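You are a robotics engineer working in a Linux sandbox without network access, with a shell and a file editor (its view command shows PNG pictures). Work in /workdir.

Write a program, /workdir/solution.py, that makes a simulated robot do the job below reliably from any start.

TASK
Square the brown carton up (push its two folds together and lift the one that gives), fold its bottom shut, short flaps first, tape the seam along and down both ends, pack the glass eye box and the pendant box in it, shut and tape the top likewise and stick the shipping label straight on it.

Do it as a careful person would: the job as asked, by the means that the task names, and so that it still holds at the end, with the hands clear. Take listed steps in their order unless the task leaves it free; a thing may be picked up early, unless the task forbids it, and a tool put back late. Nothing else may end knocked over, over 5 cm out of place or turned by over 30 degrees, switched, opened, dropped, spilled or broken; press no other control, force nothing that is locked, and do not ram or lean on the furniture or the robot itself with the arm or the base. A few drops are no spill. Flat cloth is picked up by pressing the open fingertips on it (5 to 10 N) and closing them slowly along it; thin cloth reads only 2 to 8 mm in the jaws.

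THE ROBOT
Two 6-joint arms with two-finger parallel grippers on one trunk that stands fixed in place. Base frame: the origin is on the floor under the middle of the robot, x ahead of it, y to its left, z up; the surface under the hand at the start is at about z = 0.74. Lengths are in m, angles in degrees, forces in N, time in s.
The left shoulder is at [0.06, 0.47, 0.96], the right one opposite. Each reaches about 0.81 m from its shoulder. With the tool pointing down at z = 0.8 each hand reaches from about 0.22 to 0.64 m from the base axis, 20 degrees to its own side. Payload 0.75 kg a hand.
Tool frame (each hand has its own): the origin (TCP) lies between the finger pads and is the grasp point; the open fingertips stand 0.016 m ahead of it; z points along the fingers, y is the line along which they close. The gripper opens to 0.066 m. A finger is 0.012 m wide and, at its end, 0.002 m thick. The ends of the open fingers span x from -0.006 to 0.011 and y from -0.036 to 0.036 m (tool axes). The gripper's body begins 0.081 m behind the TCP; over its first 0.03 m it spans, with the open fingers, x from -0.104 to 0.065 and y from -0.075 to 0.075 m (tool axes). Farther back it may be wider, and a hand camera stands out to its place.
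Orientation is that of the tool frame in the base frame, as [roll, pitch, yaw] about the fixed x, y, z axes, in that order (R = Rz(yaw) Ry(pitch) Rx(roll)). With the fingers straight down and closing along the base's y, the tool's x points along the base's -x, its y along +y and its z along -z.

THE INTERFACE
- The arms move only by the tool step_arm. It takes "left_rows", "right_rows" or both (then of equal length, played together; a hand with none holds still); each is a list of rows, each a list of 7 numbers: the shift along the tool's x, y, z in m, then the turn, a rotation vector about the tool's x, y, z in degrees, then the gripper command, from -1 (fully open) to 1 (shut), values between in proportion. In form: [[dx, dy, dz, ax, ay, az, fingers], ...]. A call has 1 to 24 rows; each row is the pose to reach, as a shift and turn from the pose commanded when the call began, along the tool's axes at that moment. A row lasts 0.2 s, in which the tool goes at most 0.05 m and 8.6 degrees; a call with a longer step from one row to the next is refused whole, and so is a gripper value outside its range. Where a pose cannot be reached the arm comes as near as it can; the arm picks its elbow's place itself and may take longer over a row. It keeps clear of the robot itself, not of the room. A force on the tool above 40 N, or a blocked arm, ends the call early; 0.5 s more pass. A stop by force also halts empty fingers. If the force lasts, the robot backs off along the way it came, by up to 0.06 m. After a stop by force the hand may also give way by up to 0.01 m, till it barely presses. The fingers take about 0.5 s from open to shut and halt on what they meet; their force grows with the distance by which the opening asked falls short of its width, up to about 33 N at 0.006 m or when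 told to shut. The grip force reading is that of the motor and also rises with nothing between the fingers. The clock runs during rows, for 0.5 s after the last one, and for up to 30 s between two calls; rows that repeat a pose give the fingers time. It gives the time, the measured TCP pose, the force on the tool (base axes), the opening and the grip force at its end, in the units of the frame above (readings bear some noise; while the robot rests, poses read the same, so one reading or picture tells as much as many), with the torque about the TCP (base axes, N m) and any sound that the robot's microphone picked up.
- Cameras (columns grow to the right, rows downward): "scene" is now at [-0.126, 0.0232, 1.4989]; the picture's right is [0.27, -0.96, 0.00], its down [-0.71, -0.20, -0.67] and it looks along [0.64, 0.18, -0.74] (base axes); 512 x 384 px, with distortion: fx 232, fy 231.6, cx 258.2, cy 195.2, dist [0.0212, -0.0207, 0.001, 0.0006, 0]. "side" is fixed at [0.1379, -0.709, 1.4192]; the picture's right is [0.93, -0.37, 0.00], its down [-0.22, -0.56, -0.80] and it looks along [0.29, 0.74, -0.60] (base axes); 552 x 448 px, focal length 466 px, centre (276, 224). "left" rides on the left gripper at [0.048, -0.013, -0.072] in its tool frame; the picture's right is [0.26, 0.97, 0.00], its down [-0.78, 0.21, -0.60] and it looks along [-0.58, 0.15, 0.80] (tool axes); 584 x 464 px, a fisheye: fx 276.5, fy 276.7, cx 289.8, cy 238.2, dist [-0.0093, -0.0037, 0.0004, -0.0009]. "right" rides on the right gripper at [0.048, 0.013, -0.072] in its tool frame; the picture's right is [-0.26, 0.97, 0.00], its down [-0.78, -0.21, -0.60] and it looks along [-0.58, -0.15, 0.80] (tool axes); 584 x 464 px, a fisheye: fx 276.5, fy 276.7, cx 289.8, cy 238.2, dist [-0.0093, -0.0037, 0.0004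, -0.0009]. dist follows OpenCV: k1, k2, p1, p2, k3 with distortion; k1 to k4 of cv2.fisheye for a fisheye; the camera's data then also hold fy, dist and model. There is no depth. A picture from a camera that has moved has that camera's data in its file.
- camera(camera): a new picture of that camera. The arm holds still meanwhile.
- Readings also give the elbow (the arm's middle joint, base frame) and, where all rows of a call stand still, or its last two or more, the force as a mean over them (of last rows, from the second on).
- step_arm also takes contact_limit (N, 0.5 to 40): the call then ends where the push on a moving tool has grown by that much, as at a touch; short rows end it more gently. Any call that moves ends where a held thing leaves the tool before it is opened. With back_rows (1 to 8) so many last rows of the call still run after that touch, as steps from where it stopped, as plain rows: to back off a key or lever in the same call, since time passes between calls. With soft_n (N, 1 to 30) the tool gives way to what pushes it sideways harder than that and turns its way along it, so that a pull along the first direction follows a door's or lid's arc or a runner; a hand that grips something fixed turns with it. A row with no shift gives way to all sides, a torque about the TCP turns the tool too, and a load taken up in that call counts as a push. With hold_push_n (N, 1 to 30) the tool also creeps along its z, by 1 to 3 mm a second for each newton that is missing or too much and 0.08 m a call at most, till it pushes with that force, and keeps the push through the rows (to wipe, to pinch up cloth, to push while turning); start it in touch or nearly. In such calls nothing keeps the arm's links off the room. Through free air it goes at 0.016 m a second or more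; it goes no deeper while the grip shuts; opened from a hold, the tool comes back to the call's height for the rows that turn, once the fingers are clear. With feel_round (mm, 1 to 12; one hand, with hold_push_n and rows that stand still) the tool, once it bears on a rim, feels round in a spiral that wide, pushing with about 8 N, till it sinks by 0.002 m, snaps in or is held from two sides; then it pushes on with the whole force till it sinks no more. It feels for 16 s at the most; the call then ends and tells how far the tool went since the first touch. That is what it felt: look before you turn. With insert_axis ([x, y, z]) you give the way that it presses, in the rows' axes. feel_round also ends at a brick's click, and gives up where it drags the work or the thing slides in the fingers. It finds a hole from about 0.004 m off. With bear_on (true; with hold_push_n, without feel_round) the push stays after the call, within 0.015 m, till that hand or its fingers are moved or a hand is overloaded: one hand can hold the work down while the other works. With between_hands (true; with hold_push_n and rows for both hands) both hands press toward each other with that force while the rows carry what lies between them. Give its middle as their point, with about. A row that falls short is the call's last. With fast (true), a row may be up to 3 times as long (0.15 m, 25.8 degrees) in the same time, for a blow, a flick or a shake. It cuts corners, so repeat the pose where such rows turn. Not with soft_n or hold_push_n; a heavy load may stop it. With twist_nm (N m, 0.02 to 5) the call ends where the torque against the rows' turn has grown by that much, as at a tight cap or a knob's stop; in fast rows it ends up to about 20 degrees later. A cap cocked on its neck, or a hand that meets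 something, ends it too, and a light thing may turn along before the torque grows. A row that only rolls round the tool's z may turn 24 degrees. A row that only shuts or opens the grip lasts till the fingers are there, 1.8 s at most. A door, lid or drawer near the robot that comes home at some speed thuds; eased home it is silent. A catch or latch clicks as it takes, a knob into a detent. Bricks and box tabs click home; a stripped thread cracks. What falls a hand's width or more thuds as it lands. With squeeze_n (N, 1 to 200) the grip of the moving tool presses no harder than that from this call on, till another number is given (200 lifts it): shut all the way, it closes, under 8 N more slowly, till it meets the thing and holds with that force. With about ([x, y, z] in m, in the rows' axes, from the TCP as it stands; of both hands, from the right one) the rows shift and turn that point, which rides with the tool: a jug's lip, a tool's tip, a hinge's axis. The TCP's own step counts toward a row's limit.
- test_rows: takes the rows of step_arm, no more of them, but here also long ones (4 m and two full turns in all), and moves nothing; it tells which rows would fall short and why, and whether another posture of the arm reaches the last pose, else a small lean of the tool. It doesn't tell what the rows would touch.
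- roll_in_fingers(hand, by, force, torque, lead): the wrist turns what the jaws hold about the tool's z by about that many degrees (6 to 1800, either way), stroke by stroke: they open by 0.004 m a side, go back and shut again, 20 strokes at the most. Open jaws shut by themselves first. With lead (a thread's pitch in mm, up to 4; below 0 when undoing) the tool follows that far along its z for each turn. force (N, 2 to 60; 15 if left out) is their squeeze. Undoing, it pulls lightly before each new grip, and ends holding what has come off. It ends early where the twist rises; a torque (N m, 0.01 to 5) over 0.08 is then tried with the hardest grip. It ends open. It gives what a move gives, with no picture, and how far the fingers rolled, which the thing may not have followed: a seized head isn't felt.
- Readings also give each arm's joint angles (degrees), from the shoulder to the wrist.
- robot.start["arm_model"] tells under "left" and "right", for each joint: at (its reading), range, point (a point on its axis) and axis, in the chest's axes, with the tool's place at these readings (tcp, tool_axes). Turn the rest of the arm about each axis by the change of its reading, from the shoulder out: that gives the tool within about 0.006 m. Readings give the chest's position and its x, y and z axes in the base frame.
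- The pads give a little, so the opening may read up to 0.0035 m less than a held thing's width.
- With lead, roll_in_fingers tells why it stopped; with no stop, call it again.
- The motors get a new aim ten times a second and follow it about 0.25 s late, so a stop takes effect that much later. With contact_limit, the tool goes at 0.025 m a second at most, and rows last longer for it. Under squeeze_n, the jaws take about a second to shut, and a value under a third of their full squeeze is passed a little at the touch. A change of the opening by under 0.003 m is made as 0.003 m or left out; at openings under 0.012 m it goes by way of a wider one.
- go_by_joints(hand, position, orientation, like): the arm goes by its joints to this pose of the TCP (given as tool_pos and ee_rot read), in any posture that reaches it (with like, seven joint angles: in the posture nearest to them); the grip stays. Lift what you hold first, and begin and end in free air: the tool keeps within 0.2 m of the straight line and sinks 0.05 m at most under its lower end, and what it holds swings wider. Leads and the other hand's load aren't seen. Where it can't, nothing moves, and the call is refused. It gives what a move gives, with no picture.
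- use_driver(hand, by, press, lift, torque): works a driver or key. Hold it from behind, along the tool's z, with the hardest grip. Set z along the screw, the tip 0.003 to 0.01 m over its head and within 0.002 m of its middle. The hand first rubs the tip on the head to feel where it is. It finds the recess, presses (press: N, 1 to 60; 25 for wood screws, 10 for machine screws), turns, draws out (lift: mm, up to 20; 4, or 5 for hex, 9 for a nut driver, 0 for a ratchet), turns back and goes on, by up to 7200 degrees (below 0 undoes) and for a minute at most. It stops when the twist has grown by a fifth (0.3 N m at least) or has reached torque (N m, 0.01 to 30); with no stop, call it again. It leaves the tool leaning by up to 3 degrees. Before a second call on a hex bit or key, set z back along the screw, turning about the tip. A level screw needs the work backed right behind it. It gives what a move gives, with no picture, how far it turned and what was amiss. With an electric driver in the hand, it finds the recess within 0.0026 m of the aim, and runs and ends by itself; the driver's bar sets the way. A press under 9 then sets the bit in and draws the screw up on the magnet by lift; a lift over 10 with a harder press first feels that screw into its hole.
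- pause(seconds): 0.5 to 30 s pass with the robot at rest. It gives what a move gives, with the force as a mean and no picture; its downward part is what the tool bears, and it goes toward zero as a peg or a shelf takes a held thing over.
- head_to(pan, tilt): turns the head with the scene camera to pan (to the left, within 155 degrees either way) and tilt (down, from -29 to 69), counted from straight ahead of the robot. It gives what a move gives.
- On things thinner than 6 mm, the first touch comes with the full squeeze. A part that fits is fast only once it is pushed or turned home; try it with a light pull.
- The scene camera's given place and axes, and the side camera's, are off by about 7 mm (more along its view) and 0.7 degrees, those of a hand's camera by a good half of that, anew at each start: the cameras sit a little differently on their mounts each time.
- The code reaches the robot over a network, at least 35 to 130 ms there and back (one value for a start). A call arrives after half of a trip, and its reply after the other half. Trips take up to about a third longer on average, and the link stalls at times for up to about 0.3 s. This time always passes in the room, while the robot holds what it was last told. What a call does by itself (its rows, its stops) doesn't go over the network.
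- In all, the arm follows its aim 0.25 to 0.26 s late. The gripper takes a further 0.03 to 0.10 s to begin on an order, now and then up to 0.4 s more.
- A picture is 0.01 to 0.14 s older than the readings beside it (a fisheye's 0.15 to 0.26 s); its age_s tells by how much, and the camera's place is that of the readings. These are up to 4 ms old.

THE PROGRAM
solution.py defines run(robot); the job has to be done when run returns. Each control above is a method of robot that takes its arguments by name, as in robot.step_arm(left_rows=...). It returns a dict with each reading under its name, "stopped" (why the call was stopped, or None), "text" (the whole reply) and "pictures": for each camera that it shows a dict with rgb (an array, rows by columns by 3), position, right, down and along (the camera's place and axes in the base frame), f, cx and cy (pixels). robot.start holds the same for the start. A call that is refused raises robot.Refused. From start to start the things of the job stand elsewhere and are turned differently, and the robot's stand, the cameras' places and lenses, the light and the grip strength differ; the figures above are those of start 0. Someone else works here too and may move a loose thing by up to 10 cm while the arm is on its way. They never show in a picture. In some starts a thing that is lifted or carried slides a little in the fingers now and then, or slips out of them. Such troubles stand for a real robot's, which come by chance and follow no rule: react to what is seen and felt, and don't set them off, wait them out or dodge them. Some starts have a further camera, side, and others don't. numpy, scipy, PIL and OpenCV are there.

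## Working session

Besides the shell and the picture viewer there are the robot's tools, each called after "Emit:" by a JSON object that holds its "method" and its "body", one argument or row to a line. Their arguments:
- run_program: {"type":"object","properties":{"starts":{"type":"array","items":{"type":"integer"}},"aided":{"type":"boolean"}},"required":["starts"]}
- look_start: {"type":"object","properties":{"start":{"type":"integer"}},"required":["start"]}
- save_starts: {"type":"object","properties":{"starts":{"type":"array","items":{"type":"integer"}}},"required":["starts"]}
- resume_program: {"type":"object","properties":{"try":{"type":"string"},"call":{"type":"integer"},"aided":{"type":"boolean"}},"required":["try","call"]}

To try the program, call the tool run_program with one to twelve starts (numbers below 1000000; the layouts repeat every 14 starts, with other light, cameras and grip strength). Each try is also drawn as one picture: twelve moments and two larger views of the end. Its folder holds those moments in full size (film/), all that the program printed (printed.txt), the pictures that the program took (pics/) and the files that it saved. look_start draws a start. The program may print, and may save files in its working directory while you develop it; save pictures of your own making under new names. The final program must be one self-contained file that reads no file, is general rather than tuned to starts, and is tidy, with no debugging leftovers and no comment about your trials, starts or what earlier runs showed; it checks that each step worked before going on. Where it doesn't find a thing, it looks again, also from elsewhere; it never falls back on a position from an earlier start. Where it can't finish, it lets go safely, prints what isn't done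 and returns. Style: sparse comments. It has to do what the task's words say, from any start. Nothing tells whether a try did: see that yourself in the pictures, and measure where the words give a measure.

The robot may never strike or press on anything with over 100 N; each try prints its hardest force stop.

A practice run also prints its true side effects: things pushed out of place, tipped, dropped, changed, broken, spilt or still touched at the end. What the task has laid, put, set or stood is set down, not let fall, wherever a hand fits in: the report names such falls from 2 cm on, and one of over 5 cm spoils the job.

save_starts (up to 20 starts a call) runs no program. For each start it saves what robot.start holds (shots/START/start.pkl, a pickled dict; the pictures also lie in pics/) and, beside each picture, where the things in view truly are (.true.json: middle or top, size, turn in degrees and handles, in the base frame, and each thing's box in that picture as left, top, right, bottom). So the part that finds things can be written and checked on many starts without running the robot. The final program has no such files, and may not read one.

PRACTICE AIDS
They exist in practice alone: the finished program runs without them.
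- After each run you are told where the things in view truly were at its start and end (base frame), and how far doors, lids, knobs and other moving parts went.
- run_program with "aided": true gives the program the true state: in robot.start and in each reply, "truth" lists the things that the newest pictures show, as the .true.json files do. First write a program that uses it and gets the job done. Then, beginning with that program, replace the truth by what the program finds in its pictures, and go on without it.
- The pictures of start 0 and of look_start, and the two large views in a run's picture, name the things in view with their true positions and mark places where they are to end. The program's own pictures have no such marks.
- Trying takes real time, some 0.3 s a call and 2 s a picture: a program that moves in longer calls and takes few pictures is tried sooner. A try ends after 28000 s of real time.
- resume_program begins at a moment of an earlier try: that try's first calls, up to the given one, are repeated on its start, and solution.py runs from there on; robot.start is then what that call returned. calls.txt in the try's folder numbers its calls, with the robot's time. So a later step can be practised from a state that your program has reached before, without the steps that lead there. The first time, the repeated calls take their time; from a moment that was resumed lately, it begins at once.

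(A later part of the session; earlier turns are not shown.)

```bash
cd /workdir/src; cat a_geo.py; grep -n "note(\|snap(\|peek(\|is None: return" c_things.py d_eyes.py b_rig.py | cut -c1-160; cat d_eyes.py
```

```text
"""Squares up a flat carton, shuts and tapes its bottom, packs it, shuts and tapes its top and labels it."""
from contextlib import suppress
from copy import copy
from dataclasses import dataclass, field, replace
from itertools import cycle, product

import cv2
import numpy as np
from scipy import ndimage
from scipy.optimize import least_squares
from scipy.spatial.transform import Rotation

X, Y, Z = np.eye(3)
SIDE = {'left': 1.0, 'right': -1.0}
TABLE, TABLE_FRONT = 0.74, 0.26
OPEN, SHUT = -1.0, 1.0


class Trouble(Exception):
    """A step did not work."""


# ---------------------------------------------------------------- geometry

def unit(v):
    return np.asarray(v, float) / np.linalg.norm(v)


def turn(vector):
    return Rotation.from_rotvec(vector, degrees=True).as_matrix()


def rot(axis, angle):
    x, y, z = unit(axis)
    k = np.array([[0, -z, y], [z, 0, -x], [-y, x, 0]])
    return np.eye(3) + sin(angle) * k + (1 - cos(angle)) * k @ k


def rotvec(R):
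    return Rotation.from_matrix(R).as_rotvec(degrees=True)


def sin(angle):
    return np.sin(np.radians(angle))


def cos(angle):
    return np.cos(np.radians(angle))


def heading(v):
    return np.degrees(np.arctan2(v[1], v[0]))


def wrap(angle, period=360, around=0):
    return (angle - around + period / 2) % period - period / 2 + around


def mix(a, b, t):
    return np.asarray(a) * (1 - t) + np.asarray(b) * t


def frame(z, y):
    z = unit(z)
    y = unit(y - z * (y @ z))
    return np.c_[np.cross(y, z), y, z]


def tool(az, tilt, roll=0):
    """Fingers down, then swung by tilt toward the heading az."""
    return rot(Z, az) @ rot(Y, 180 - tilt) @ rot(Z, roll)


TIP = np.array([0.0025, 0, 0.016])


def by_tip(point, R, grip=None):
    return point - R @ TIP, R, grip


def jaws(width):
    return 1 - width / 0.033


# ---------------------------------------------------------------- the arms

LIMITS = np.array([[-175, 175], [-104, 70], [2, 178], [-175, 175], [-105, 126], [-175, 175.0]])
UPPER_ARM, FOREARM, HAND, WRIST_REACH = np.array([0.05955, 0, 0.3]), 0.3, 0.1997, 0.599


def shoulder(hand):
    return np.array([0.06, 0.47 * SIDE[hand], 0.96])


def forward(hand, q):
    """Tool position and orientation, elbow and wrist at the joint angles q."""
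    s = -SIDE[hand]
    upper = rot(Z, s * q[0]) @ rot(Y, q[1])
    fore = upper @ rot(Y, q[2])
    R = fore @ rot(Z, s * q[3]) @ rot(Y, q[4]) @ rot(Z, s * q[5])
    elbow = shoulder(hand) + upper @ UPPER_ARM
    wrist = elbow + FOREARM * fore[:, 2]
    return wrist + HAND * R[:, 2], R, elbow, wrist


def inverse(hand, p, R, wrist_up=False):
    """Joint angles for a tool pose, or None out of reach."""
    s = -SIDE[hand]
    w = p - HAND * R[:, 2] - shoulder(hand)
    a, crank = np.linalg.norm(UPPER_ARM), np.arctan2(UPPER_ARM[0], UPPER_ARM[2])
    c = (w @ w - a * a - FOREARM ** 2) / (2 * a * FOREARM)
    if abs(c) > 1:
        return None
    bend = np.arccos(c)
    lift = np.arctan2(np.hypot(w[0], w[1]), w[2]) - np.arctan2(FOREARM * np.sin(bend), a + FOREARM * c) - crank
    az = np.arctan2(w[1], w[0])
    M = (rot(Z, np.degrees(az)) @ rot(Y, np.degrees(lift + bend + crank))).T @ R
    k = -1 if wrist_up else 1
    return np.degrees([s * az, lift, bend + crank, s * np.arctan2(k * M[1, 2], k * M[0, 2]),
                       k * np.arccos(np.clip(M[2, 2], -1, 1)), s * np.arctan2(k * M[2, 1], -k * M[2, 0])])


def lean_into_reach(hand, p, R, most=12):
    """Swings the tool a little toward the line from the shoulder where the wrist would be out of reach."""
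    way = p - shoulder(hand)
    length = np.linalg.norm(way)
    allowed = np.arccos(np.clip((length ** 2 + HAND ** 2 - WRIST_REACH ** 2) / (2 * length * HAND), -1, 1))
    excess = np.degrees(np.arccos(np.clip(way @ R[:, 2] / length, -1, 1)) - allowed)
    return R if excess <= 0 else rot(np.cross(R[:, 2], way), min(excess, most)) @ R


def joint_margin(q):
    return -99 if q is None else min((q - LIMITS[:, 0]).min(), (LIMITS[:, 1] - q).min(), abs(q[4]) - 2)


def box_points(low, high, gap):
    grid = [np.linspace(a, b, int(np.ceil((b - a) / gap)) + 1) for a, b in zip(low, high)]
    P = np.stack(np.meshgrid(*grid), -1).reshape(-1, 3)
    return P[(np.isclose(P, low) | np.isclose(P, high)).any(1)]


def box_distance(P, centre, R, size):
    d = np.abs((P - centre) @ R) - np.asarray(size) / 2
    return np.linalg.norm(np.maximum(d, 0), axis=-1) + np.minimum(d.max(-1), 0)


# Rail, motor, the two cameras and the wrist, in tool millimetres.
HAND_PARTS = [((-28, -75, -94), (25, 75, -67)), ((-38, -30, -132), (15, 30, -94)), ((-104, -25, -111), (-60, 25, -85)),
              ((-125, -25, -130), (-60, 25, -111)), ((40, -28, -88), (65, 28, -66)), ((-22, -22, -200), (22, 22, -132))]
PLATFORM = np.array([-0.11, 0, 0.733]), np.eye(3), (0.6, 1.4, 0.2)
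HAND_BODY = np.vstack([box_points(low, high, 20) for low, high in HAND_PARTS]) / 1000


def hand_points(p, R, grip):
    fingers = [(x, side * (16.5 * (1 - grip) + y), 16 - 61 * t) for t in np.linspace(0, 1, 6) for side in (-1, 1)
               for x in np.linspace(-3.5 - 23.5 * t, 8.5 + 21.5 * t, 3) for y in (0, 2 + 25 * t)]
    return p + np.vstack([HAND_BODY, np.array(fingers) / 1000]) @ R.T

d_eyes.py:271:        self.note(view, seen, score, thing)
d_eyes.py:294:        self.note(view, share(outlines), 1, gun)


# ---------------------------------------------------------------- pictures

# Ranges of hue, saturation and value once the table is white.
COLOURS = dict(card=((20, 52), (0.3, 1), (0.14, 9)), tape=((18, 44), (0.7, 1), (0.2, 9)), red=((-22, 15), (0.42, 1), (0.2, 9)),
               teal=((140, 215), (0.3, 1), (0.12, 9)), purple=((245, 330), (0.3, 1), (0.1, 9)),
               print=((-30, 150), (0.22, 1), (0, 9)), dark=((-30, 330), (0, 1), (0, 0.36)), white=((-30, 330), (0, 0.2), (0.6, 9)),
               steel=((-30, 330), (0, 0.25), (0.25, 0.85)))
CORNERS = np.array(list(product((-0.5, 0.5), repeat=3)))


def hsv(rgb):
    out = cv2.cvtColor(rgb.reshape(1, -1, 3).astype(np.float32), cv2.COLOR_RGB2HSV).reshape(rgb.shape)
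    out[..., 0] = wrap(out[..., 0], around=150)
    return out


def has_colour(rgb, name):
    low, high = np.transpose(COLOURS[name])
    return ((hsv(rgb) >= low) & (hsv(rgb) <= high)).all(-1)


def is_background(rgb, name):
    """Neither of that colour, nor printed on it, nor so dark that it may be an arm in front of it."""
    unsure = dict(white=[], teal=['dark', 'print'], purple=['dark', 'print']).get(name, ['dark'])
    return ~np.any([has_colour(rgb, colour) for colour in (name, *unsure)], 0)


def stack(panels):
    return [np.array(column, float) for column in zip(*panels)]


def cast(origin, rays, panels):
    """After how many of its lengths each ray meets a box, and the normal of the face that it meets."""
    centres, axes, sizes = stack(panels)
    start, way = np.einsum('bi,bij->bj', origin - centres, axes), np.einsum('ni,bij->nbj', rays, axes) + 1e-12
    a, b = (-sizes / 2 - start) / way, (sizes / 2 - start) / way
    entry = np.minimum(a, b)
    depth = np.where(entry.max(-1).clip(0) < np.maximum(a, b).min(-1), entry.max(-1), np.inf)
    box = depth.argmin(1)
    return depth.min(1), axes[box, :, entry[np.arange(len(rays)), box].argmax(1)]


@dataclass
class Outline:
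    """Points on the edges of a model's boxes, and the lines of sight along which the picture has them."""
    colour: str
    box: np.ndarray
    point: np.ndarray
    axis: np.ndarray
    sight: np.ndarray
    weight: np.ndarray
    expected: int

    def gaps(self, view, parts):
        """In pixels."""
        centres, axes, sizes = (column[self.box] for column in stack(parts[self.colour]))
        normal = np.cross(centres + np.einsum('nij,nj->ni', axes, self.point * sizes) - view.place,
                          axes[np.arange(len(axes)), :, self.axis])
        return view.K[0, 0] * (normal * (self.sight @ view.axes.T)).sum(1) / np.linalg.norm(normal, axis=1)


class View:
    """A picture, balanced so that the table is white, and the camera that took it."""

    def __init__(self, picture, arm=None):
        self.arm, self.name = copy(arm), arm.name if arm else 'scene'
        self.given = np.array(picture['position']), frame(picture['along'], np.array(picture['down']))
        self.place, self.axes = self.given
        self.K = np.array([[picture['f'], 0, picture['cx']], [0, picture.get('fy', picture['f']), picture['cy']], [0, 0, 1]])
        self.dist, self.fisheye = np.array(picture.get('dist', np.zeros(5)), float), picture.get('model') == 'fisheye'
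        self.rgb = np.array(picture['rgb'], np.float32)
        table = self.read(self.pixels(box_points((0.3, -0.45, TABLE), (0.7, 0.45, TABLE), 0.01)))
        level = table.min(1)
        self.rgb /= np.maximum(np.median(table[level >= 0.8 * np.percentile(level, 99)], 0), 20)

    def correct(self, cal):
        """Places the camera by a calibration: its own turn and shift, or all of its arm's."""
        place, axes = self.given
        if self.arm:
            self.arm.cal = cal
            (p0, R0), (p, R) = self.arm.reading, self.arm.true_pose()
            place, axes, cal = p + R @ R0.T @ (place - p0), R @ R0.T @ axes, cal[6:12]
        self.place, self.axes = place + axes @ cal[3:] / 1000, axes @ turn(cal[:3])

    def pixels(self, P):
        q = (np.reshape(P, (-1, 3)) - self.place) @ self.axes
        flat = q[:, :2] / np.maximum(q[:, 2:], 1e-6)
        if self.fisheye:
            uv = cv2.fisheye.distortPoints(flat[None], self.K, self.dist)[0]
        else:
            uv = cv2.projectPoints(np.c_[flat, np.ones(len(q))], np.zeros(3), np.zeros(3), self.K, self.dist)[0][:, 0]
        return np.where(np.linalg.norm(flat, axis=1, keepdims=True) < 1.5, uv, -99).reshape(*np.shape(P)[:-1], 2)

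    def sights(self, uv):
        """Lines of sight in the camera's own axes."""
        flat = (cv2.fisheye if self.fisheye else cv2).undistortPoints(np.array([uv], float), self.K, self.dist).reshape(-1, 2)
        return np.c_[flat, np.ones(len(flat))] / np.sqrt(1 + (flat ** 2).sum(1, keepdims=True))

    def read(self, uv):
        """Colours between the pixels; black outside the picture."""
        return np.stack([ndimage.map_coordinates(layer, [uv[..., 1], uv[..., 0]], order=1)
                         for layer in np.moveaxis(self.rgb, 2, 0)], -1)

    def search(self, thing, reach, turns, cell=0.004):
        """Slides and turns a thing on the table to where its silhouette covers most of its colours."""
        corners = np.vstack([c + CORNERS * size @ axes.T for c, axes, size in thing.panels()])
        middle, steps = corners.mean(0), int(reach / cell)
        half = int(min(1.5 * np.linalg.norm(corners - middle, axis=1).max(), 0.4) / cell)
        grid = np.mgrid[-half - steps:half + steps + 1, -half - steps:half + steps + 1, :1][..., 0].T * cell
        rgb = self.read(self.pixels(middle + grid))
        rays = middle + grid - self.place
        floor = self.place[0] + rays[..., 0] * (TABLE - self.place[2]) / rays[..., 2] < TABLE_FRONT  # it may be as brown as the card
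        maps = {c: np.float32(has_colour(rgb, c) & ~(floor & (c == 'card'))) - is_background(rgb, c) for c in thing.parts()}
        distance = np.linalg.norm(grid[half:-half, half:-half], axis=-1)
        results = []
        for angle in turns:
            score, covered = 0, np.zeros((2 * half + 1,) * 2, np.uint8)
            for colour, panels in reversed(thing.moved((0, 0), angle).parts().items()):
                shape = np.zeros_like(covered)
                for centre, axes, size in panels:
                    rays = centre + CORNERS * size @ axes.T - self.place
                    flat = self.place + rays * (middle[2] - self.place[2]) / np.minimum(rays[:, 2:], -0.01) - middle
                    cv2.fillConvexPoly(shape, cv2.convexHull(np.int32(16 * (flat[:, :2] / cell + half))), 1, shift=4)
                shape, covered = shape & ~covered, shape | covered
                rim = cv2.dilate(shape, None, iterations=2) - shape
                score = score + cv2.matchTemplate(maps[colour], np.float32(shape) - np.float32(rim) / 2, cv2.TM_CCORR)
            score = score / covered.sum() - 0.05 * distance / reach - 0.0004 * abs(angle)
            row, column = np.unravel_index(score.argmax(), score.shape)
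            results.append((score.max(), (column - steps) * cell, (row - steps) * cell, angle))
        score, dx, dy, angle = max(results)
        return thing.moved((dx, dy), angle), score

    def outline(self, colour, panels, reach):
        """Looks for each piece of the model's silhouette and ridges within `reach` pixels."""
        centres, axes, sizes = stack(panels)
        pixel = np.linalg.norm(centres.mean(0) - self.place) / self.K[0, 0]
        edges = [(b, axis, *np.insert(corner, axis, (i + 0.5) / n - 0.5))
                 for b in range(len(panels)) for axis in range(3) for corner in CORNERS[:4, 1:]
                 for n in [int(sizes[b, axis] / max(2 * pixel, 0.003) + 0.5)] for i in range(n)]
        (box, axis), point = np.int32(edges)[:, :2].T, np.array(edges)[:, 2:]
        P, D = centres[box] + np.einsum('nij,nj->ni', axes[box], point * sizes[box]), axes[box, :, axis]
        N = np.cross(P - self.place, D)
        N /= np.linalg.norm(N, axis=1, keepdims=True)
        N *= np.sign((N * (P - centres[box])).sum(1, keepdims=True))
        depth, face = map(np.array, zip(*(cast(self.place, P + N * pixel * k - self.place, panels) for k in (-2.5, 0, 0.1, 1.5, 2.5))))
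        ridge = np.isfinite(depth[[0, 4]]).all(0) & (depth[1] > 0.999) & (np.abs((face[0] * face[4]).sum(1)) < 0.7) & (colour == 'card')
        seen = ridge | np.isinf(depth[2:]).all(0)
        box, axis, point, P, D, N, ridge = (a[seen] for a in (box, axis, point, P, D, N, ridge))
        uv = self.pixels(P)
        normal = (self.pixels(P + 0.001 * D) - uv) @ [[0, 1], [-1, 0]]
        normal *= np.sign((normal * (self.pixels(P + 0.001 * N) - uv)).sum(1, keepdims=True))
        normal /= np.linalg.norm(normal, axis=1, keepdims=True) + 1e-9
        along = np.arange(-reach - 2, reach + 2.1, 0.5)
        rgb = self.read(uv[:, None] + along[:, None] * normal[:, None])
        step = np.linalg.norm(rgb[:, 2:] - rgb[:, :-2], axis=-1)
        before, strength, after = step[:, 2:-4], step[:, 3:-3], step[:, 4:-2]
        inside, outside = rgb[:, :-8], rgb[:, 8:]
        change = hsv(outside) - hsv(inside)
        shaded_table = (change[..., 1] < -0.2) & (change[..., 2] > -0.03)
        beyond = np.where(ridge[:, None], has_colour(outside, colour), is_background(outside, colour) | shaded_table)
        valid = has_colour(inside, colour) & beyond & (strength > np.maximum(before, after))
        merit = valid * strength / (1 + (along[4:-4] / reach) ** 2)
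        rows = np.flatnonzero(merit.max(1) > 0.04)
        before, strength, after = (a[rows, merit[rows].argmax(1)] for a in (before, strength, after))
        offset = along[4:-4][merit[rows].argmax(1)] + 0.25 * (after - before) / (2 * strength - before - after)
        sight = self.sights(np.vstack([uv[rows] + offset[:, None] * normal[rows], [0, 0]]))[:-1]
        return Outline(colour, box[rows], point[rows], axis[rows], sight, np.minimum(strength / 0.15, 1), len(P))

    def fit(self, model, spread, reaches=(7, 4, 2)):
        """Fits model(x), which may also move the camera, with x near zero by `spread`; returns it and its outlines."""
        x = np.zeros(len(spread))
        for reach in reaches:
            outlines = [self.outline(colour, panels, reach) for colour, panels in model(x * spread).parts().items()]

            def misfit(x):
                parts = model(x * spread).parts()
                return np.concatenate([x, *(o.weight * soften(o.gaps(self, parts), reach / 4) / 1.5 for o in outlines)])

            x = least_squares(misfit, x, max_nfev=12, ftol=1e-3).x
        return model(x * spread), outlines


def soften(gaps, scale):
    """Makes gaps far over `scale` count for little."""
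    return scale * np.sign(gaps) * np.sqrt(np.log1p((gaps / scale) ** 2))


ARM_SPREAD = np.array([1, 1, 1, 4, 4, 4, 0.4, 0.4, 0.4, 3, 3, 3, 4, 4, 4])
HEAD_SPREAD = np.array([0.5, 0.5, 0.5, 5, 5, 7])


def calibrate(views, carton):
    """Fits both arms, the scene camera and the flat carton to pictures of it."""
    spread = np.r_[ARM_SPREAD, ARM_SPREAD, HEAD_SPREAD, 0.02, 0.02, 3]

    def split(x):
        left, right, scene, pose = np.split(x * spread, [15, 30, 36])
        return dict(left=left, right=right, scene=scene), carton.moved(pose[:2], pose[2])

    def trace(view, first):
        cals, flat = split(x)
        cal = cals[view.name]
        view.correct(cal)
        if first:
            flat = view.search(flat, 0.08, range(-12, 13, 3))[0]

        def model(change):
            view.correct(cal + (np.r_[np.zeros(6), change, 0, 0, 0] if view.arm else change))
            return flat

        return view.fit(model, np.repeat([3, 15], 3) if first else np.repeat([0.5, 3], 3), (24, 12, 6, 3) if first else (6, 3))[1][0]

    def misfit(x):
        cals, flat = split(x)
        parts, out = flat.parts(), [x]
        for view, outline in zip(views, outlines):
            view.correct(cals[view.name])
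            out.append(soften(outline.gaps(view, parts), 3) / (8 if view.arm else 1.5))
        return np.concatenate(out)

    x = np.zeros(len(spread))
    for first in (True, False):
        outlines = [trace(view, first) for view in views]
        x = least_squares(misfit, x, max_nfev=15, ftol=1e-3).x
    return split(x)


def share(outlines):
    """How much of the expected outline the picture has."""
    return sum(len(o.box) for o in outlines) / max(1, sum(o.expected for o in outlines))


def fit_carton(view, rough):
    def model(x):
        carton = rough.moved(x[:2], x[2]).with_flaps(**{name: rough.flaps[name] + by for name, by in zip(FLAPS, x[4:])})
        return carton.with_shear(rough.shear + x[3]) if rough.pitch else replace(carton, shear=90 + x[3])

    return view.fit(model, np.r_[0.006, 0.006, 2, 8 if rough.pitch else 2, [5] * 4], (6, 4, 3, 2))


def fit_rigid(view, rough):
    return view.fit(lambda x: rough.moved(x[:2], x[2]), (0.01, 0.01, 5), (10, 5, 3) if view.arm else (4, 2, 2))


class Eyes:
    def __init__(self, rig):
        self.rig, self.head = rig, np.zeros(6)

    def view(self, camera='scene'):
        arm = self.rig.arms.get(camera)
        view = View(self.rig.robot.camera(camera=camera)['pictures'][camera], arm)
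        view.correct(arm.cal if arm else self.head)
        return view

    def best_fit(self, guesses, camera, reach=0.12, turns=range(-30, 31, 6)):
        """The thing near one of the guesses, of which the first is the likeliest, and the share of its outline that is seen."""
        view, fits = self.view(camera), []
        for guess in guesses:
            folds = isinstance(guess, Carton) and guess.shear != FLAT
            starts = [view.search(guess, reach, turns)[0]]
            if guess is guesses[0] and has_moved(guess, starts[0]):
                starts.append(guess)
            for start in starts:
                rough, score = view.search(start, 0.03, range(-6, 7, 2), 0.004 if folds else 0.003)
                if score > 0.3:
                    thing, outlines = (fit_carton if folds else fit_rigid)(view, rough)
                    fits.append((share(outlines), score + 0.03 * (guess is guesses[0]), thing))
        seen, score, thing = max(fits, key=lambda fit: fit[0] + fit[1], default=(0, 0, None))
        self.note(view, seen, score, thing)
        return thing, seen

    def find(self, guesses, camera='scene', **search):
        thing, seen = self.best_fit(guesses, camera, **search)
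        return thing if seen > 0.25 else None

    def confirm(self, before, hand):
        """The thing as a hand's camera places it, if that sees enough of it; None if it is no longer there."""
        thing, seen = self.best_fit([before], hand)
        if thing is None or has_moved(before, thing):
            return None
        return thing if seen > 0.25 else before

    def held_gun(self, guess):
        """Fits the gun as it hangs in the jaws, turning it about the place where they hold it."""
        view, held = self.view(), guess.at(*GUN_GRIP)

        def model(x):
            R = guess.R @ turn(x[:3])
            return Gun(held + guess.R @ x[3:] - R @ GUN_GRIP, R)

        gun, outlines = view.fit(model, (3, 3, 4, 0.008, 0.003, 0.005), (10, 6, 3, 2))
        self.note(view, share(outlines), 1, gun)
        return gun if share(outlines) > 0.38 else None
```

```bash
cd /workdir/src; sed -n 1,157p z_dev.py | cut -c1-230
```

```text
# ================= dev harness
import pickle, traceback, os
np.set_printoptions(precision=3, suppress=True, linewidth=170)
LOG = open('log.txt', 'w')
def log(*a): __import__('builtins').print(*a, file=LOG, flush=True)
class Proxy:
    def __init__(s, robot, n=0, T=None):
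        s.r = robot; s.n = n; s.T = dict(T or {}); s.start = s.o = robot.start; s.Refused = robot.Refused; s.upd(s.o); s.dry = type(robot).__name__ == 'Fake'
    def upd(s, o):
        s.o = o
        for t in o.get('truth', []) if o.get('pictures') else []: s.T[t['name']] = dict(t, n=s.n)
    def __getattr__(s, k):
        f = getattr(s.r, k)
        def g(**kw):
            s.n += 1; o = f(**kw); s.upd(o); return o
        return g
_play = Rig.play
def play(s, paths, **kw):
    try: return _play(s, paths, **kw)
    finally:
      if s.robot.n>=CFG.get('quiet',0):
        line = f"{s.robot.n} {s.robot.o.get('clock',0):.0f}s"
        for h in paths:
            a = s.arms[h]; p, R = a.true_pose(); i = lambda v: ','.join(str(int(round(x))) for x in v)
            line += f" {h[0]}({i(a.p*1000)}) e{i((p-a.p)*1000)} r{np.linalg.norm(rotvec(R@a.R.T)):.0f} F{i(a.force)} w{a.width*1000:.1f}"
        why = s.robot.o.get('stopped')
        log(line, s.heard.replace('heard:', '#')[:60], why[:110] if why else '')
Rig.play = play
def true_carton(T, guess):
    g = lambda n: T.get('brown carton ' + n, {'now': np.nan})
    t = T['brown carton']; az = wrap(t['yaw'], 180, guess.az); swapped = abs(wrap(az - t['yaw'])) > 90
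    walls = sorted((g(n + ' wall') for n in ('left', 'right', 'back')), key=lambda w: -w.get('n', -1))
    shear = walls[0]['now'] if 'back' not in walls[0].get('name', '') else 180 - walls[0]['now']
    options = [replace(guess, az=az, shear=sh, centre=np.array(t['centre']) + k * replace(guess, az=az).R @ (0.092 * np.array([cos(sh), sin(sh), 0]) + Y * CARD / 2))
               for k in (1, -1) for sh in [shear if guess.pitch or (k == 1) != swapped else 180 - shear]]
    c = min(options, key=lambda c: np.linalg.norm(c.centre - guess.centre))
    end = 'top' if guess.far_end_shut else 'bottom'; front_near = c is options[0]
    names = dict(L='right' if swapped else 'left', R='left' if swapped else 'right', F='front' if front_near else 'back', K='back' if front_near else 'front')
    c.flaps = {k: f['now'] if f.get('n', 0) >= t.get('n', 0) else np.nan for k, v in names.items() for f in [g(f'{v} {end} flap')]}
    c.fresh = t.get('n', 0) >= max(x.get('n', 0) for x in T.values())
    return c
def true_block(T, n):
    if n == 'label feeder':
        t = T['shipping label']; return Feeder(np.array(t['centre'][:2]), t['yaw'] + 90, LABEL)
    if 'gun' in n: return Gun(np.array(T[n]['centre']), rot(Z, T[n]['yaw']))
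    return Block(np.array(T[n]['centre'][:2]), T[n]['yaw'], *BOXES[n])
def show(c): return f"({c.centre[0]*1000:.0f},{c.centre[1]*1000:.0f},{c.centre[2]*1000:.0f}) az{c.az:.1f} sh{c.shear:.1f} " + ' '.join(f'{k}{v:.0f}' for k, v in c.flaps.items())
RealEyes = Eyes
TRUE_NAME = {'purple': 'pendant box', 'teal': 'glass eye box'}
def true_like(T, thing):
    if isinstance(thing, Carton): return true_carton(T, thing)
    n = 'red tape gun' if isinstance(thing, Gun) else 'label feeder' if isinstance(thing, Feeder) else TRUE_NAME[thing.colour]
    b = true_block(T, n)
    if n in BOXES: b.yaw = wrap(b.yaw, 180, thing.yaw)
    return b
I = lambda v: ','.join(str(int(round(x))) for x in v)
class Eyes(RealEyes):
    def view(s, camera='scene'):
        r = s.rig.robot
        if r.dry: r.camera(camera=camera); return None
        v = RealEyes.view(s, camera)
        pickle.dump((r.o['pictures'][camera], dict(r.T), s.head, {h: (a.q, a.cal, a.reading, a.width) for h, a in s.rig.arms.items()}), open(f'see{r.n:03d}.pkl', 'wb'))
        return v
    def best_fit(s, guesses, camera='scene', **k):
        r = s.rig.robot; guess = guesses[0]
        if not r.dry:
            pickle.dump(([(type(g).__name__, vars(g)) for g in guesses], k), open(f'guess{r.n + 1:03d}.pkl', 'wb'))
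            return RealEyes.best_fit(s, guesses, camera, **k)
        s.view(camera)
        if isinstance(guess, Carton) and guess.shear == FLAT: c = r.T['brown carton']; return Carton(np.array([*c['centre'][:2], TABLE + CARD / 2 + HALF_WIDE]), c['yaw'], 90, 90).with_shear(2), 1
        return guess if isinstance(guess, Carton) else true_like(r.T, guess), 1
    def held_gun(s, guess):
        if s.rig.robot.dry: s.view(); return guess
        s.prior = guess; return RealEyes.held_gun(s, guess)
    def note(s, view, found, score, thing):
        r = s.rig.robot; T = r.T
        line = f"  SEE {r.n} {'' if found > 0.25 else 'REJECTED '}{view.name[0]} q{score:.2f}/{found:.2f} "
        if thing is None: return log(line)
        line += show(thing) if isinstance(thing, Carton) else f"{getattr(thing, 'colour', None) or type(thing).__name__}{' FLIPPED' if getattr(thing, 'flipped', 0) else ''} ({I(1000 * thing.at(0, 0, 0))}) y{thing.yaw:.0f}"
        try:
            t = true_like(T, thing)
            if isinstance(thing, Carton):
                line += f" |{' ' if t.fresh else ' STALE '}e{I(1000 * (thing.centre - t.centre))} a{thing.az - t.az:.1f} TRUE sh{t.shear:.0f} " + ' '.join(f'{k}{v:.0f}' for k, v in t.flaps.items()) + f" t{T['brown carton']['tilt']
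            elif score == 1:
                c = true_carton(T, r.job.carton); true = true_roller(T, c)[0]; loc = lambda x: c.R.T @ (x - c.at(0, 0, 0)) * 1000; g = s.prior
                line += f" | true {I(true)} e{I(loc(thing.at(*GUN_ROLLER)) - true)} vs prior {I(1000 * g.R.T @ (thing.at(*GUN_ROLLER) - g.at(*GUN_ROLLER)))} rot {I(rotvec(g.R.T @ thing.R))}"
            else: line += f" | e{I(1000 * (thing.at(0, 0, 0) - t.at(0, 0, 0))[:2])} a{thing.yaw - t.yaw:.1f}"
        except Exception: pass
        log(line)
_calibrate = calibrate
def calibrate(views, carton):
    if views[0] is None: return dict(left=np.zeros(15), right=np.zeros(15), scene=np.zeros(6)), carton
    cals, c = _calibrate(views, carton)
    for k, v in cals.items(): log('  CAL', k, np.round(v, 1))
    return cals, c
def _snap(job):
    r = job.rig.robot
    if not r.T or r.dry or not CFG.get('peek', 1): return
    job.eyes.view(); T = r.T; t = true_carton(T, job.carton)
    log('  PEEK', r.n, show(t), ''.join(f" {n[0]}({I(t.R.T @ (T[n]['centre'] - t.at(0, 0, -WALL)) * 1000)})y{wrap(T[n]['yaw'] - t.az, 180):.0f}t{T[n]['tilt']}" for n in (*BOXES, 'shipping label') if n in T))
Job.snap = _snap; Job.note = lambda job, *a: log('  NOTE', *a)
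print = lambda *a: log('RETRY', *(str(x)[:170] for x in a), *[f'{f.name}:{f.lineno}' for f in traceback.extract_tb(__import__('sys').exc_info()[2])][2:-1])
_hold = Rig.check_hold
Rig.check_hold = lambda s, *a: None if s.robot.dry else _hold(s, *a)
_touch = Rig.touch_down
def touch(s, hand, **k):
    if not s.robot.dry: return _touch(s, hand, **k)
    s.shift(hand, -0.008 * Z); return s.arms[hand].p[2]
Rig.touch_down = touch
def state(job):
    plain = lambda x: x and (type(x).__name__, vars(x))
    return dict(n=job.rig.robot.n, T=job.rig.robot.T, arms={h: vars(a) for h, a in job.rig.arms.items()}, carton=plain(job.carton), things={k: plain(v) for k, v in job.things.items()},
                more={k: v for k, v in vars(job).items() if k not in ('rig', 'eyes', 'carton', 'things', 'gun_home')}, eyes={k: v for k, v in vars(job.eyes).items() if k == 'head'})
def run(robot):
    st = pickle.load(open('/workdir/runs/' + CFG['state'], 'rb')) if CFG.get('state') else None
    r = Proxy(robot, *((st['n'], st['T']) if st else ())); job = Job(r); first = CFG.get('first', 0)
    if st:
        mk = lambda x: x and globals()[x[0]](**x[1])
        for h, a in job.rig.arms.items(): vars(a).update(st['arms'][h])
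        job.carton = mk(st['carton']); job.things = {k: mk(v) for k, v in st['things'].items()}; vars(job).update(st['more']); job.load = None; vars(job.eyes).update(st['eyes']); first = CFG.get('first', st['step'])
    r.job = job
    if r.dry: robot.job = job
    try:
        steps = job.steps()
        for i in range(first, min(len(steps), CFG.get('last', 99) + 1)):
            log('STEP', i, steps[i][1].__name__)
            r.step = steps[i][0]
            if r.dry: robot.step = f'{i}:{steps[i][1].__name__}'
            steps[i][1]()
            pickle.dump(dict(state(job), step=i + 1), open(f'after{i}.pkl', 'wb')); log('SAVED', f'after{i}', 'call', r.n)
        if 'extra' in globals(): extra(job)
    except Exception as e:
        where = [f'{f.name}:{f.lineno}' for f in traceback.extract_tb(e.__traceback__)][1:]
        log('ERROR', repr(e)[:200], *where)
        if r.dry: __import__('builtins').print('ERROR', robot.step, repr(e)[:200], *where)
def true_roller(T, c):
    g = T['red tape gun']; loc = lambda x: c.R.T @ (np.array(x) - c.at(0, 0, 0)) * 1000
    C, H = loc(g['centre']), loc(g['handles'][0]); d = H - C
    dip = np.degrees(np.arctan2(d[2], d[0])) - 10.3
    x, y = np.array([-cos(dip), 0, -sin(dip)]), np.array([sin(dip), 0, -cos(dip)])
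    true = C + 142.5 * x - 51.5 * y; true[1] = C[1] - d[1] * 1.5
    return true, dip
def _peek(job, tag=''):
    h = job.rig.heard; gun_log(job, tag); job.rig.heard = h
Job.peek = _peek
def gun_log(job, tag='', cam='scene'):
    r = job.rig.robot
    if r.dry or not r.T or not CFG.get('peek', 1): return
    job.eyes.view(cam)
    c = true_carton(r.T, job.carton); g = r.T['red tape gun']; a = job.rig.right; p, R = a.true_pose()
    loc = lambda x: c.R.T @ (np.array(x) - c.at(0, 0, 0)) * 1000
    true, dip = true_roller(r.T, c)
    G = c.R.T @ R @ GUN_IN_HAND; nose = getattr(job, 'nose', ROLLER_IN_HAND); model = loc(p + R @ nose); cmd = loc(a.p + a.R @ nose)
    i = lambda v: ','.join(str(int(round(t))) for t in v)
    log(f"  GUN {r.n} {tag} true {i(true)} dip{dip:.0f} | model {i(model)} | cmd {i(cmd)} | j1 {(a.q - a.joints(a.p, a.R))[0]:.1f} F{i(c.R.T@a.force)} w{a.width*1000:.1f} c{i(c.centre[:2]*1000)} az{c.az:.0f} F{c.flaps['F']:.0f} K{
    return true / 1000
```

```bash
cd /workdir/src; sed -n 330,556p e_job.py
```

```text
        rig, carton = self.rig, self.carton
        below = WALL / 2 + (CARD / 2 if carton.far_end_shut else FLAP)
        carton = replace(carton, centre=np.array([*carton.centre[:2], TABLE + HALF_WIDE + 0.02]))
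        rig.line(step=0.005, **self.near_flaps(carton, SHUT))
        way = [self.near_flaps(now, SHUT) for now in carton.way_to(FLIP_SPOT, -90)]
        for t in np.linspace(0, 1, 25)[1:]:
            pitch = 90 * (1 - t)
            height = TABLE + 0.02 + below * cos(pitch) + HALF_WIDE * sin(pitch)
            now = replace(carton, centre=np.array([*mix(FLIP_SPOT, spot, t), height]), pitch=pitch, az=mix(-90, az, t))
            way.append(self.near_flaps(now, SHUT, 42 * min(1, 1.5 * t)))
        rig.play(both(way))
        now.centre[2] = TABLE + below
        rig.line(step=0.005, **self.near_flaps(now, SHUT, 42))
        rig.line(**self.near_flaps(now, SHUT, 24))
        rig.line(hold=2, **self.near_flaps(now, AJAR, 22))
        self.carton = now
        self.look(L=-21, R=-21)

    def erect(self):
        """Brings the flat carton to stand square, bottom up."""
        def attempt():
            if self.carton.pitch:
                if self.carton.shear < 62:
                    self.square_up()
                self.set_creases()
                self.stand_up(FOLD_SPOT, FOLD_AZ)

        def recover():
            self.withdraw(*SIDE)
            lying = Carton(np.array([*self.carton.centre[:2], TABLE + HALF_WIDE + CARD / 2]), -90, 90)
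            standing = Carton(np.array([*lying.centre[:2], TABLE + WALL / 2 + FLAP]), -90).with_flaps(L=-15, R=-15)
            self.carton = self.find('carton', [standing, *(lying.with_shear(s) for s in (FLAT, 18, 36, 56, 78))], reach=0.2)

        self.persist(attempt, recover, 5)

    def flip(self):
        """Squeezes the end walls between the fingertips and lays the carton down, open end toward the robot."""
        rig, carton = self.rig, self.carton

        def hands(carton, gap):
            return {h: by_tip(carton.at(-s * (HALF_LONG + CARD / 2 + gap), -0.055, -WALL / 2),
                              carton.R @ rot(X, 45) @ tool(90 - 90 * s, 90), OPEN) for h, s in SIDE.items()}

        for hand in SIDE:
            self.bend_wrist(hand, up=True)
        carton = self.hover(lambda carton: hands(carton, 0.025), lambda carton: hands(carton.raised(0.12), 0.025))
        rig.line(step=0.006, **hands(carton, -0.012))
        way = [hands(carton.raised(0.02 * t), -0.012) for t in (0.25, 0.5, 0.75, 1)]
        for t in np.linspace(0, 1, 25)[1:]:
            height = TABLE + 0.02 + (WALL / 2 + FLAP) * cos(90 * t) + HALF_WIDE * sin(90 * t)
            now = replace(carton, centre=np.array([*mix(carton.centre[:2], FLIP_SPOT, t), height]), pitch=-90 * t)
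            way.append(hands(now, -0.012))
        rig.play(both(way))
        now.centre[2] = TABLE + HALF_WIDE
        rig.line(step=0.005, **hands(now, -0.012))
        rig.line(step=0.008, **hands(now, 0.025))
        self.carton = Carton(now.centre, now.az, 90, far_end_shut=True)
        rig.line(**{h: (arm.p + [0, 0.03 * SIDE[h], 0.17],) for h, arm in rig.arms.items()})
        self.park(*SIDE)
        self.look()

    def turn_over(self):
        """Stands the carton on its taped bottom."""
        rig = self.rig

        def attempt():
            if not self.carton.far_end_shut:
                self.slide_to(TAPE_SPOT, -90)
                self.park(*SIDE)
                self.flip()
            if self.carton.pitch:
                self.take_near_flaps(*SIDE)
                self.stand_up(PACK_SPOT, -90)
                rig.line(**{h: (arm.p - 0.06 * arm.R[:, 2] + [-0.02, 0.01 * SIDE[h], 0],) for h, arm in rig.arms.items()})
                self.park(*SIDE)

        def recover():
            self.withdraw(*SIDE)
            xy = self.carton.centre[:2]
            upside_down = Carton(np.array([*xy, TABLE + WALL / 2 + FLAP]), -90, flaps=dict.fromkeys(FLAPS, 90.0))
            self.carton = self.find('carton', [
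                *(upside_down.moved((0, 0), by) for by in (0, 60, 120)),
                Carton(np.array([*xy, TABLE + HALF_WIDE + CARD / 2]), -90, 90, far_end_shut=True),
                Carton(np.array([*xy, TABLE + WALL / 2 + CARD / 2]), -90, far_end_shut=True).with_flaps(L=-15, R=-15)], reach=0.2)

        self.persist(attempt, recover)

    # ------------------------------------------------------------ folding

    def fold_short_flaps(self):
        rig = self.rig

        def hands(carton, left, right, grip, back=0.0):
            return dict(left=carton.pinch('L', left, 0.03, 0, grip, back), right=carton.pinch('R', right, 0.04, 36, grip, back))

        def around(carton, back=0.0):
            return hands(carton, carton.flaps['L'], carton.flaps['R'], AJAR, back)

        def take():
            if any(np.linalg.norm(rig.arms[h].p - pose[0]) > 0.08 for h, pose in around(self.carton).items()):
                self.hover(lambda carton: around(carton, 0.06))
            rig.line(step=0.015, **around(self.carton))
            rig.pinch(*SIDE)

        self.persist(take, lambda: (self.withdraw(*SIDE), self.look()))
        carton = self.carton.placed(FOLD_SPOT, FOLD_AZ)
        rig.line(step=0.01, **hands(carton.raised(0.003), -28, -22, SHUT))
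        rig.line(**hands(carton.raised(-0.002), -30, -22, SHUT))
        rig.play({'right': [hands(carton, -30, t, SHUT)['right'] for t in (*np.linspace(-22, 46, 14), *np.linspace(46, 22, 6))]})
        rig.grip(hold=2, right=AJAR)
        rig.shift('right', -0.06 * rig.right.R[:, 2])
        self.carton = carton
        carton = self.look(L=-30, R=20)

        def on_right(angle):
            rest = (95 - angle) / 75
            return carton.push('R', angle, 0.07, 0.016, carton.R @ rot(Y, min(95 - angle, 22)) @ tool(-90, 1 + 12 * rest))

        def on_left(angle):
            return carton.push('L', angle, 0.078 - 0.028 * max(0, angle / 95), 0.008, carton.R @ tool(0, 48))

        rig.move('right', carton.push('R', 22, 0.19, 0.016, rig.right.R, AJAR, 0.04))
        rig.travel(right=carton.push('R', 22, 0.15, 0.016, on_right(20)[1], SHUT, 0.04))
        rig.follow('right', [on_right(t) for t in np.linspace(0, 66, 10)])
        carton = self.look(R=64)

        # Half shut, the right flap backs the carton against the push on the left one.
        rig.move('left', carton.pinch('L', -21, 0.03, 0, AJAR), hold=2)
        rig.shift('left', 0.02 * Y - 0.05 * rig.left.R[:, 2])
        rig.move('left', carton.push('L', -21, 0.13, 0.008, on_left(0)[1], off=0.03))
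        rig.follow('left', [on_left(t) for t in np.linspace(-42, 55, 13)])
        carton = self.look(L=50)
        rig.play(both([dict(left=on_left(mix(55, 95, t)), right=on_right(mix(66, 95, t))) for t in np.linspace(0.1, 1, 8)]))
        carton = self.check_folded(L=85, R=94)

        # The right hand spreads its fingers over both flaps.
        way = []
        for t in np.linspace(0, 1, 8):
            R = carton.R @ rot(Y, 7 * np.sqrt(abs(sin(180 * t)))) @ tool(-90, 1 + 11 * t)
            way.append(by_tip(carton.at(0.036, 0.016, -0.008) - R[:, 1] * 0.033 * t, R, 1 - 2 * t))
        rig.follow('right', way + way[-1:] * 2)
        rig.shift('left', carton.R @ [-0.04, 0, 0.03])
        rig.shift('left', carton.R @ [-0.04, 0, 0.04])
        self.look(L=90, R=95)

    def crease(self, hand, name, pinch, angle):
        """Bends a flap in a pinch, which leaves the light carton where it is, and lets it go at rest."""
        rig, start = self.rig, self.carton.flaps[name]

        def take():
            rig.travel(**{hand: pinch(start, AJAR, 0.05)})
            rig.move(hand, pinch(start, AJAR), step=0.012)
            rig.pinch(hand)

        self.persist(take, lambda: (rig.grip(**{hand: AJAR}), rig.move(hand, pinch(start, AJAR, 0.05)), self.look()))
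        way = (*np.arange(start, angle, 4.5), *[angle] * 4, *np.arange(angle, 0.55 * angle, -5))
        rig.play({hand: [pinch(t, SHUT) for t in way]})
        rig.move(hand, pinch(angle / 2, AJAR), hold=2)
        rig.move(hand, pinch(angle / 2, AJAR, 0.055))
        return self.look(**{name: angle / 2})

    def fold_long_flaps(self):
        rig = self.rig
        carton = self.crease('left', 'F', lambda t, grip, back=0.0: self.carton.pinch('F', t, -0.089, 70, grip, back, 0.07), 78)

        def near(angle):
            rest = (90 - angle) / 90
            return carton.R @ rot(X, 8 * rest) @ tool(0, 42 + 8 * rest)

        rig.travel(left=carton.push('F', 18, 0.075, -0.135, near(18), AJAR))
        rig.follow('left', [carton.push('F', t, 0.07, -0.075, near(t)) for t in np.linspace(18, 98, 14)])
        carton = self.look(F=90)

        def far_pinch(angle, grip, back=0.0):
            p, R, _ = self.carton.pinch('K', angle, 0.076, -9, grip, back, 0.078)
            return p, R @ rot(Z, 180), grip

        rig.move('right', by_tip(carton.at(0.035, 0.016, 0.03), carton.R @ rot(Y, 12) @ tool(-90, 8), SHUT), step=0.015)
        rig.move('right', by_tip(carton.at(0.08, 0.02, 0.125), carton.R @ rot(Y, 25) @ tool(-110, 0)))
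        carton = self.crease('right', 'K', far_pinch, 57)

        def far(angle):
            rest = (90 - angle) / 90
            return carton.R @ rot(X, -14 * rest) @ tool(180, 22 + 16 * rest)

        rig.move('right', carton.push('K', 8, 0.135, 0.075, far(8), AJAR))
        rig.follow('right', [carton.push('K', t, 0.075 - 0.012 * t / 90, 0.066, far(t)) for t in np.linspace(8, 97, 16)])
        carton = self.look(K=90)

        # The right hand spreads its fingers over the seam, and the left one takes its place.
        way = []
        for t in np.linspace(0, 1, 8):
            R = carton.R @ rot(X, -8 * np.sqrt(abs(sin(180 * t)))) @ tool(180, 22 + 13 * t)
            way.append(by_tip(carton.at(0.07, 0.033, -0.005) + R[:, 1] * 0.033 * t, R, 1 - 2 * t))
        rig.follow('right', way + way[-1:] * 2)
        self.seat()
        self.check_folded(F=90, K=90)

    # ------------------------------------------------------------ turning the shut carton

    def holder(self, height, tilt=5):
        """The open left hand astride the seam."""
        return by_tip(self.carton.at(-0.074, 0, height), self.carton.R @ tool(40, tilt), OPEN)

    def seat(self):
        rig = self.rig
        if np.linalg.norm(rig.left.p - self.holder(0)[0]) > 0.08:
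            self.hover(lambda _: dict(left=self.holder(0.03)))
        else:
            rig.move('left', (rig.left.true_pose()[0] + 0.018 * Z,))
            rig.resync('left')
            self.look()
        rig.move('left', self.holder(0.018))
        rig.press('left', self.holder(-0.004), 0.011)

    def drag(self, spot, az, force):
        """Takes the carton along between both hands."""
        rig, carton = self.rig, self.carton
        goal = carton.placed(spot, az)
        count = 1 + int(max(abs(az - carton.az) / 3.5, np.linalg.norm(goal.centre - carton.centre) / 0.008))
        way = []
        for t in [*np.arange(1, count + 1) / count, 1, 1]:
            Q, poses = rot(Z, t * (az - carton.az)), {}
            for hand, arm in rig.arms.items():
                offset = Q @ (arm.p - carton.centre)
                p = mix(carton.centre, goal.centre, t) + offset
                motion = goal.centre - carton.centre + np.radians(az - carton.az) * np.cross(Z, offset)
```

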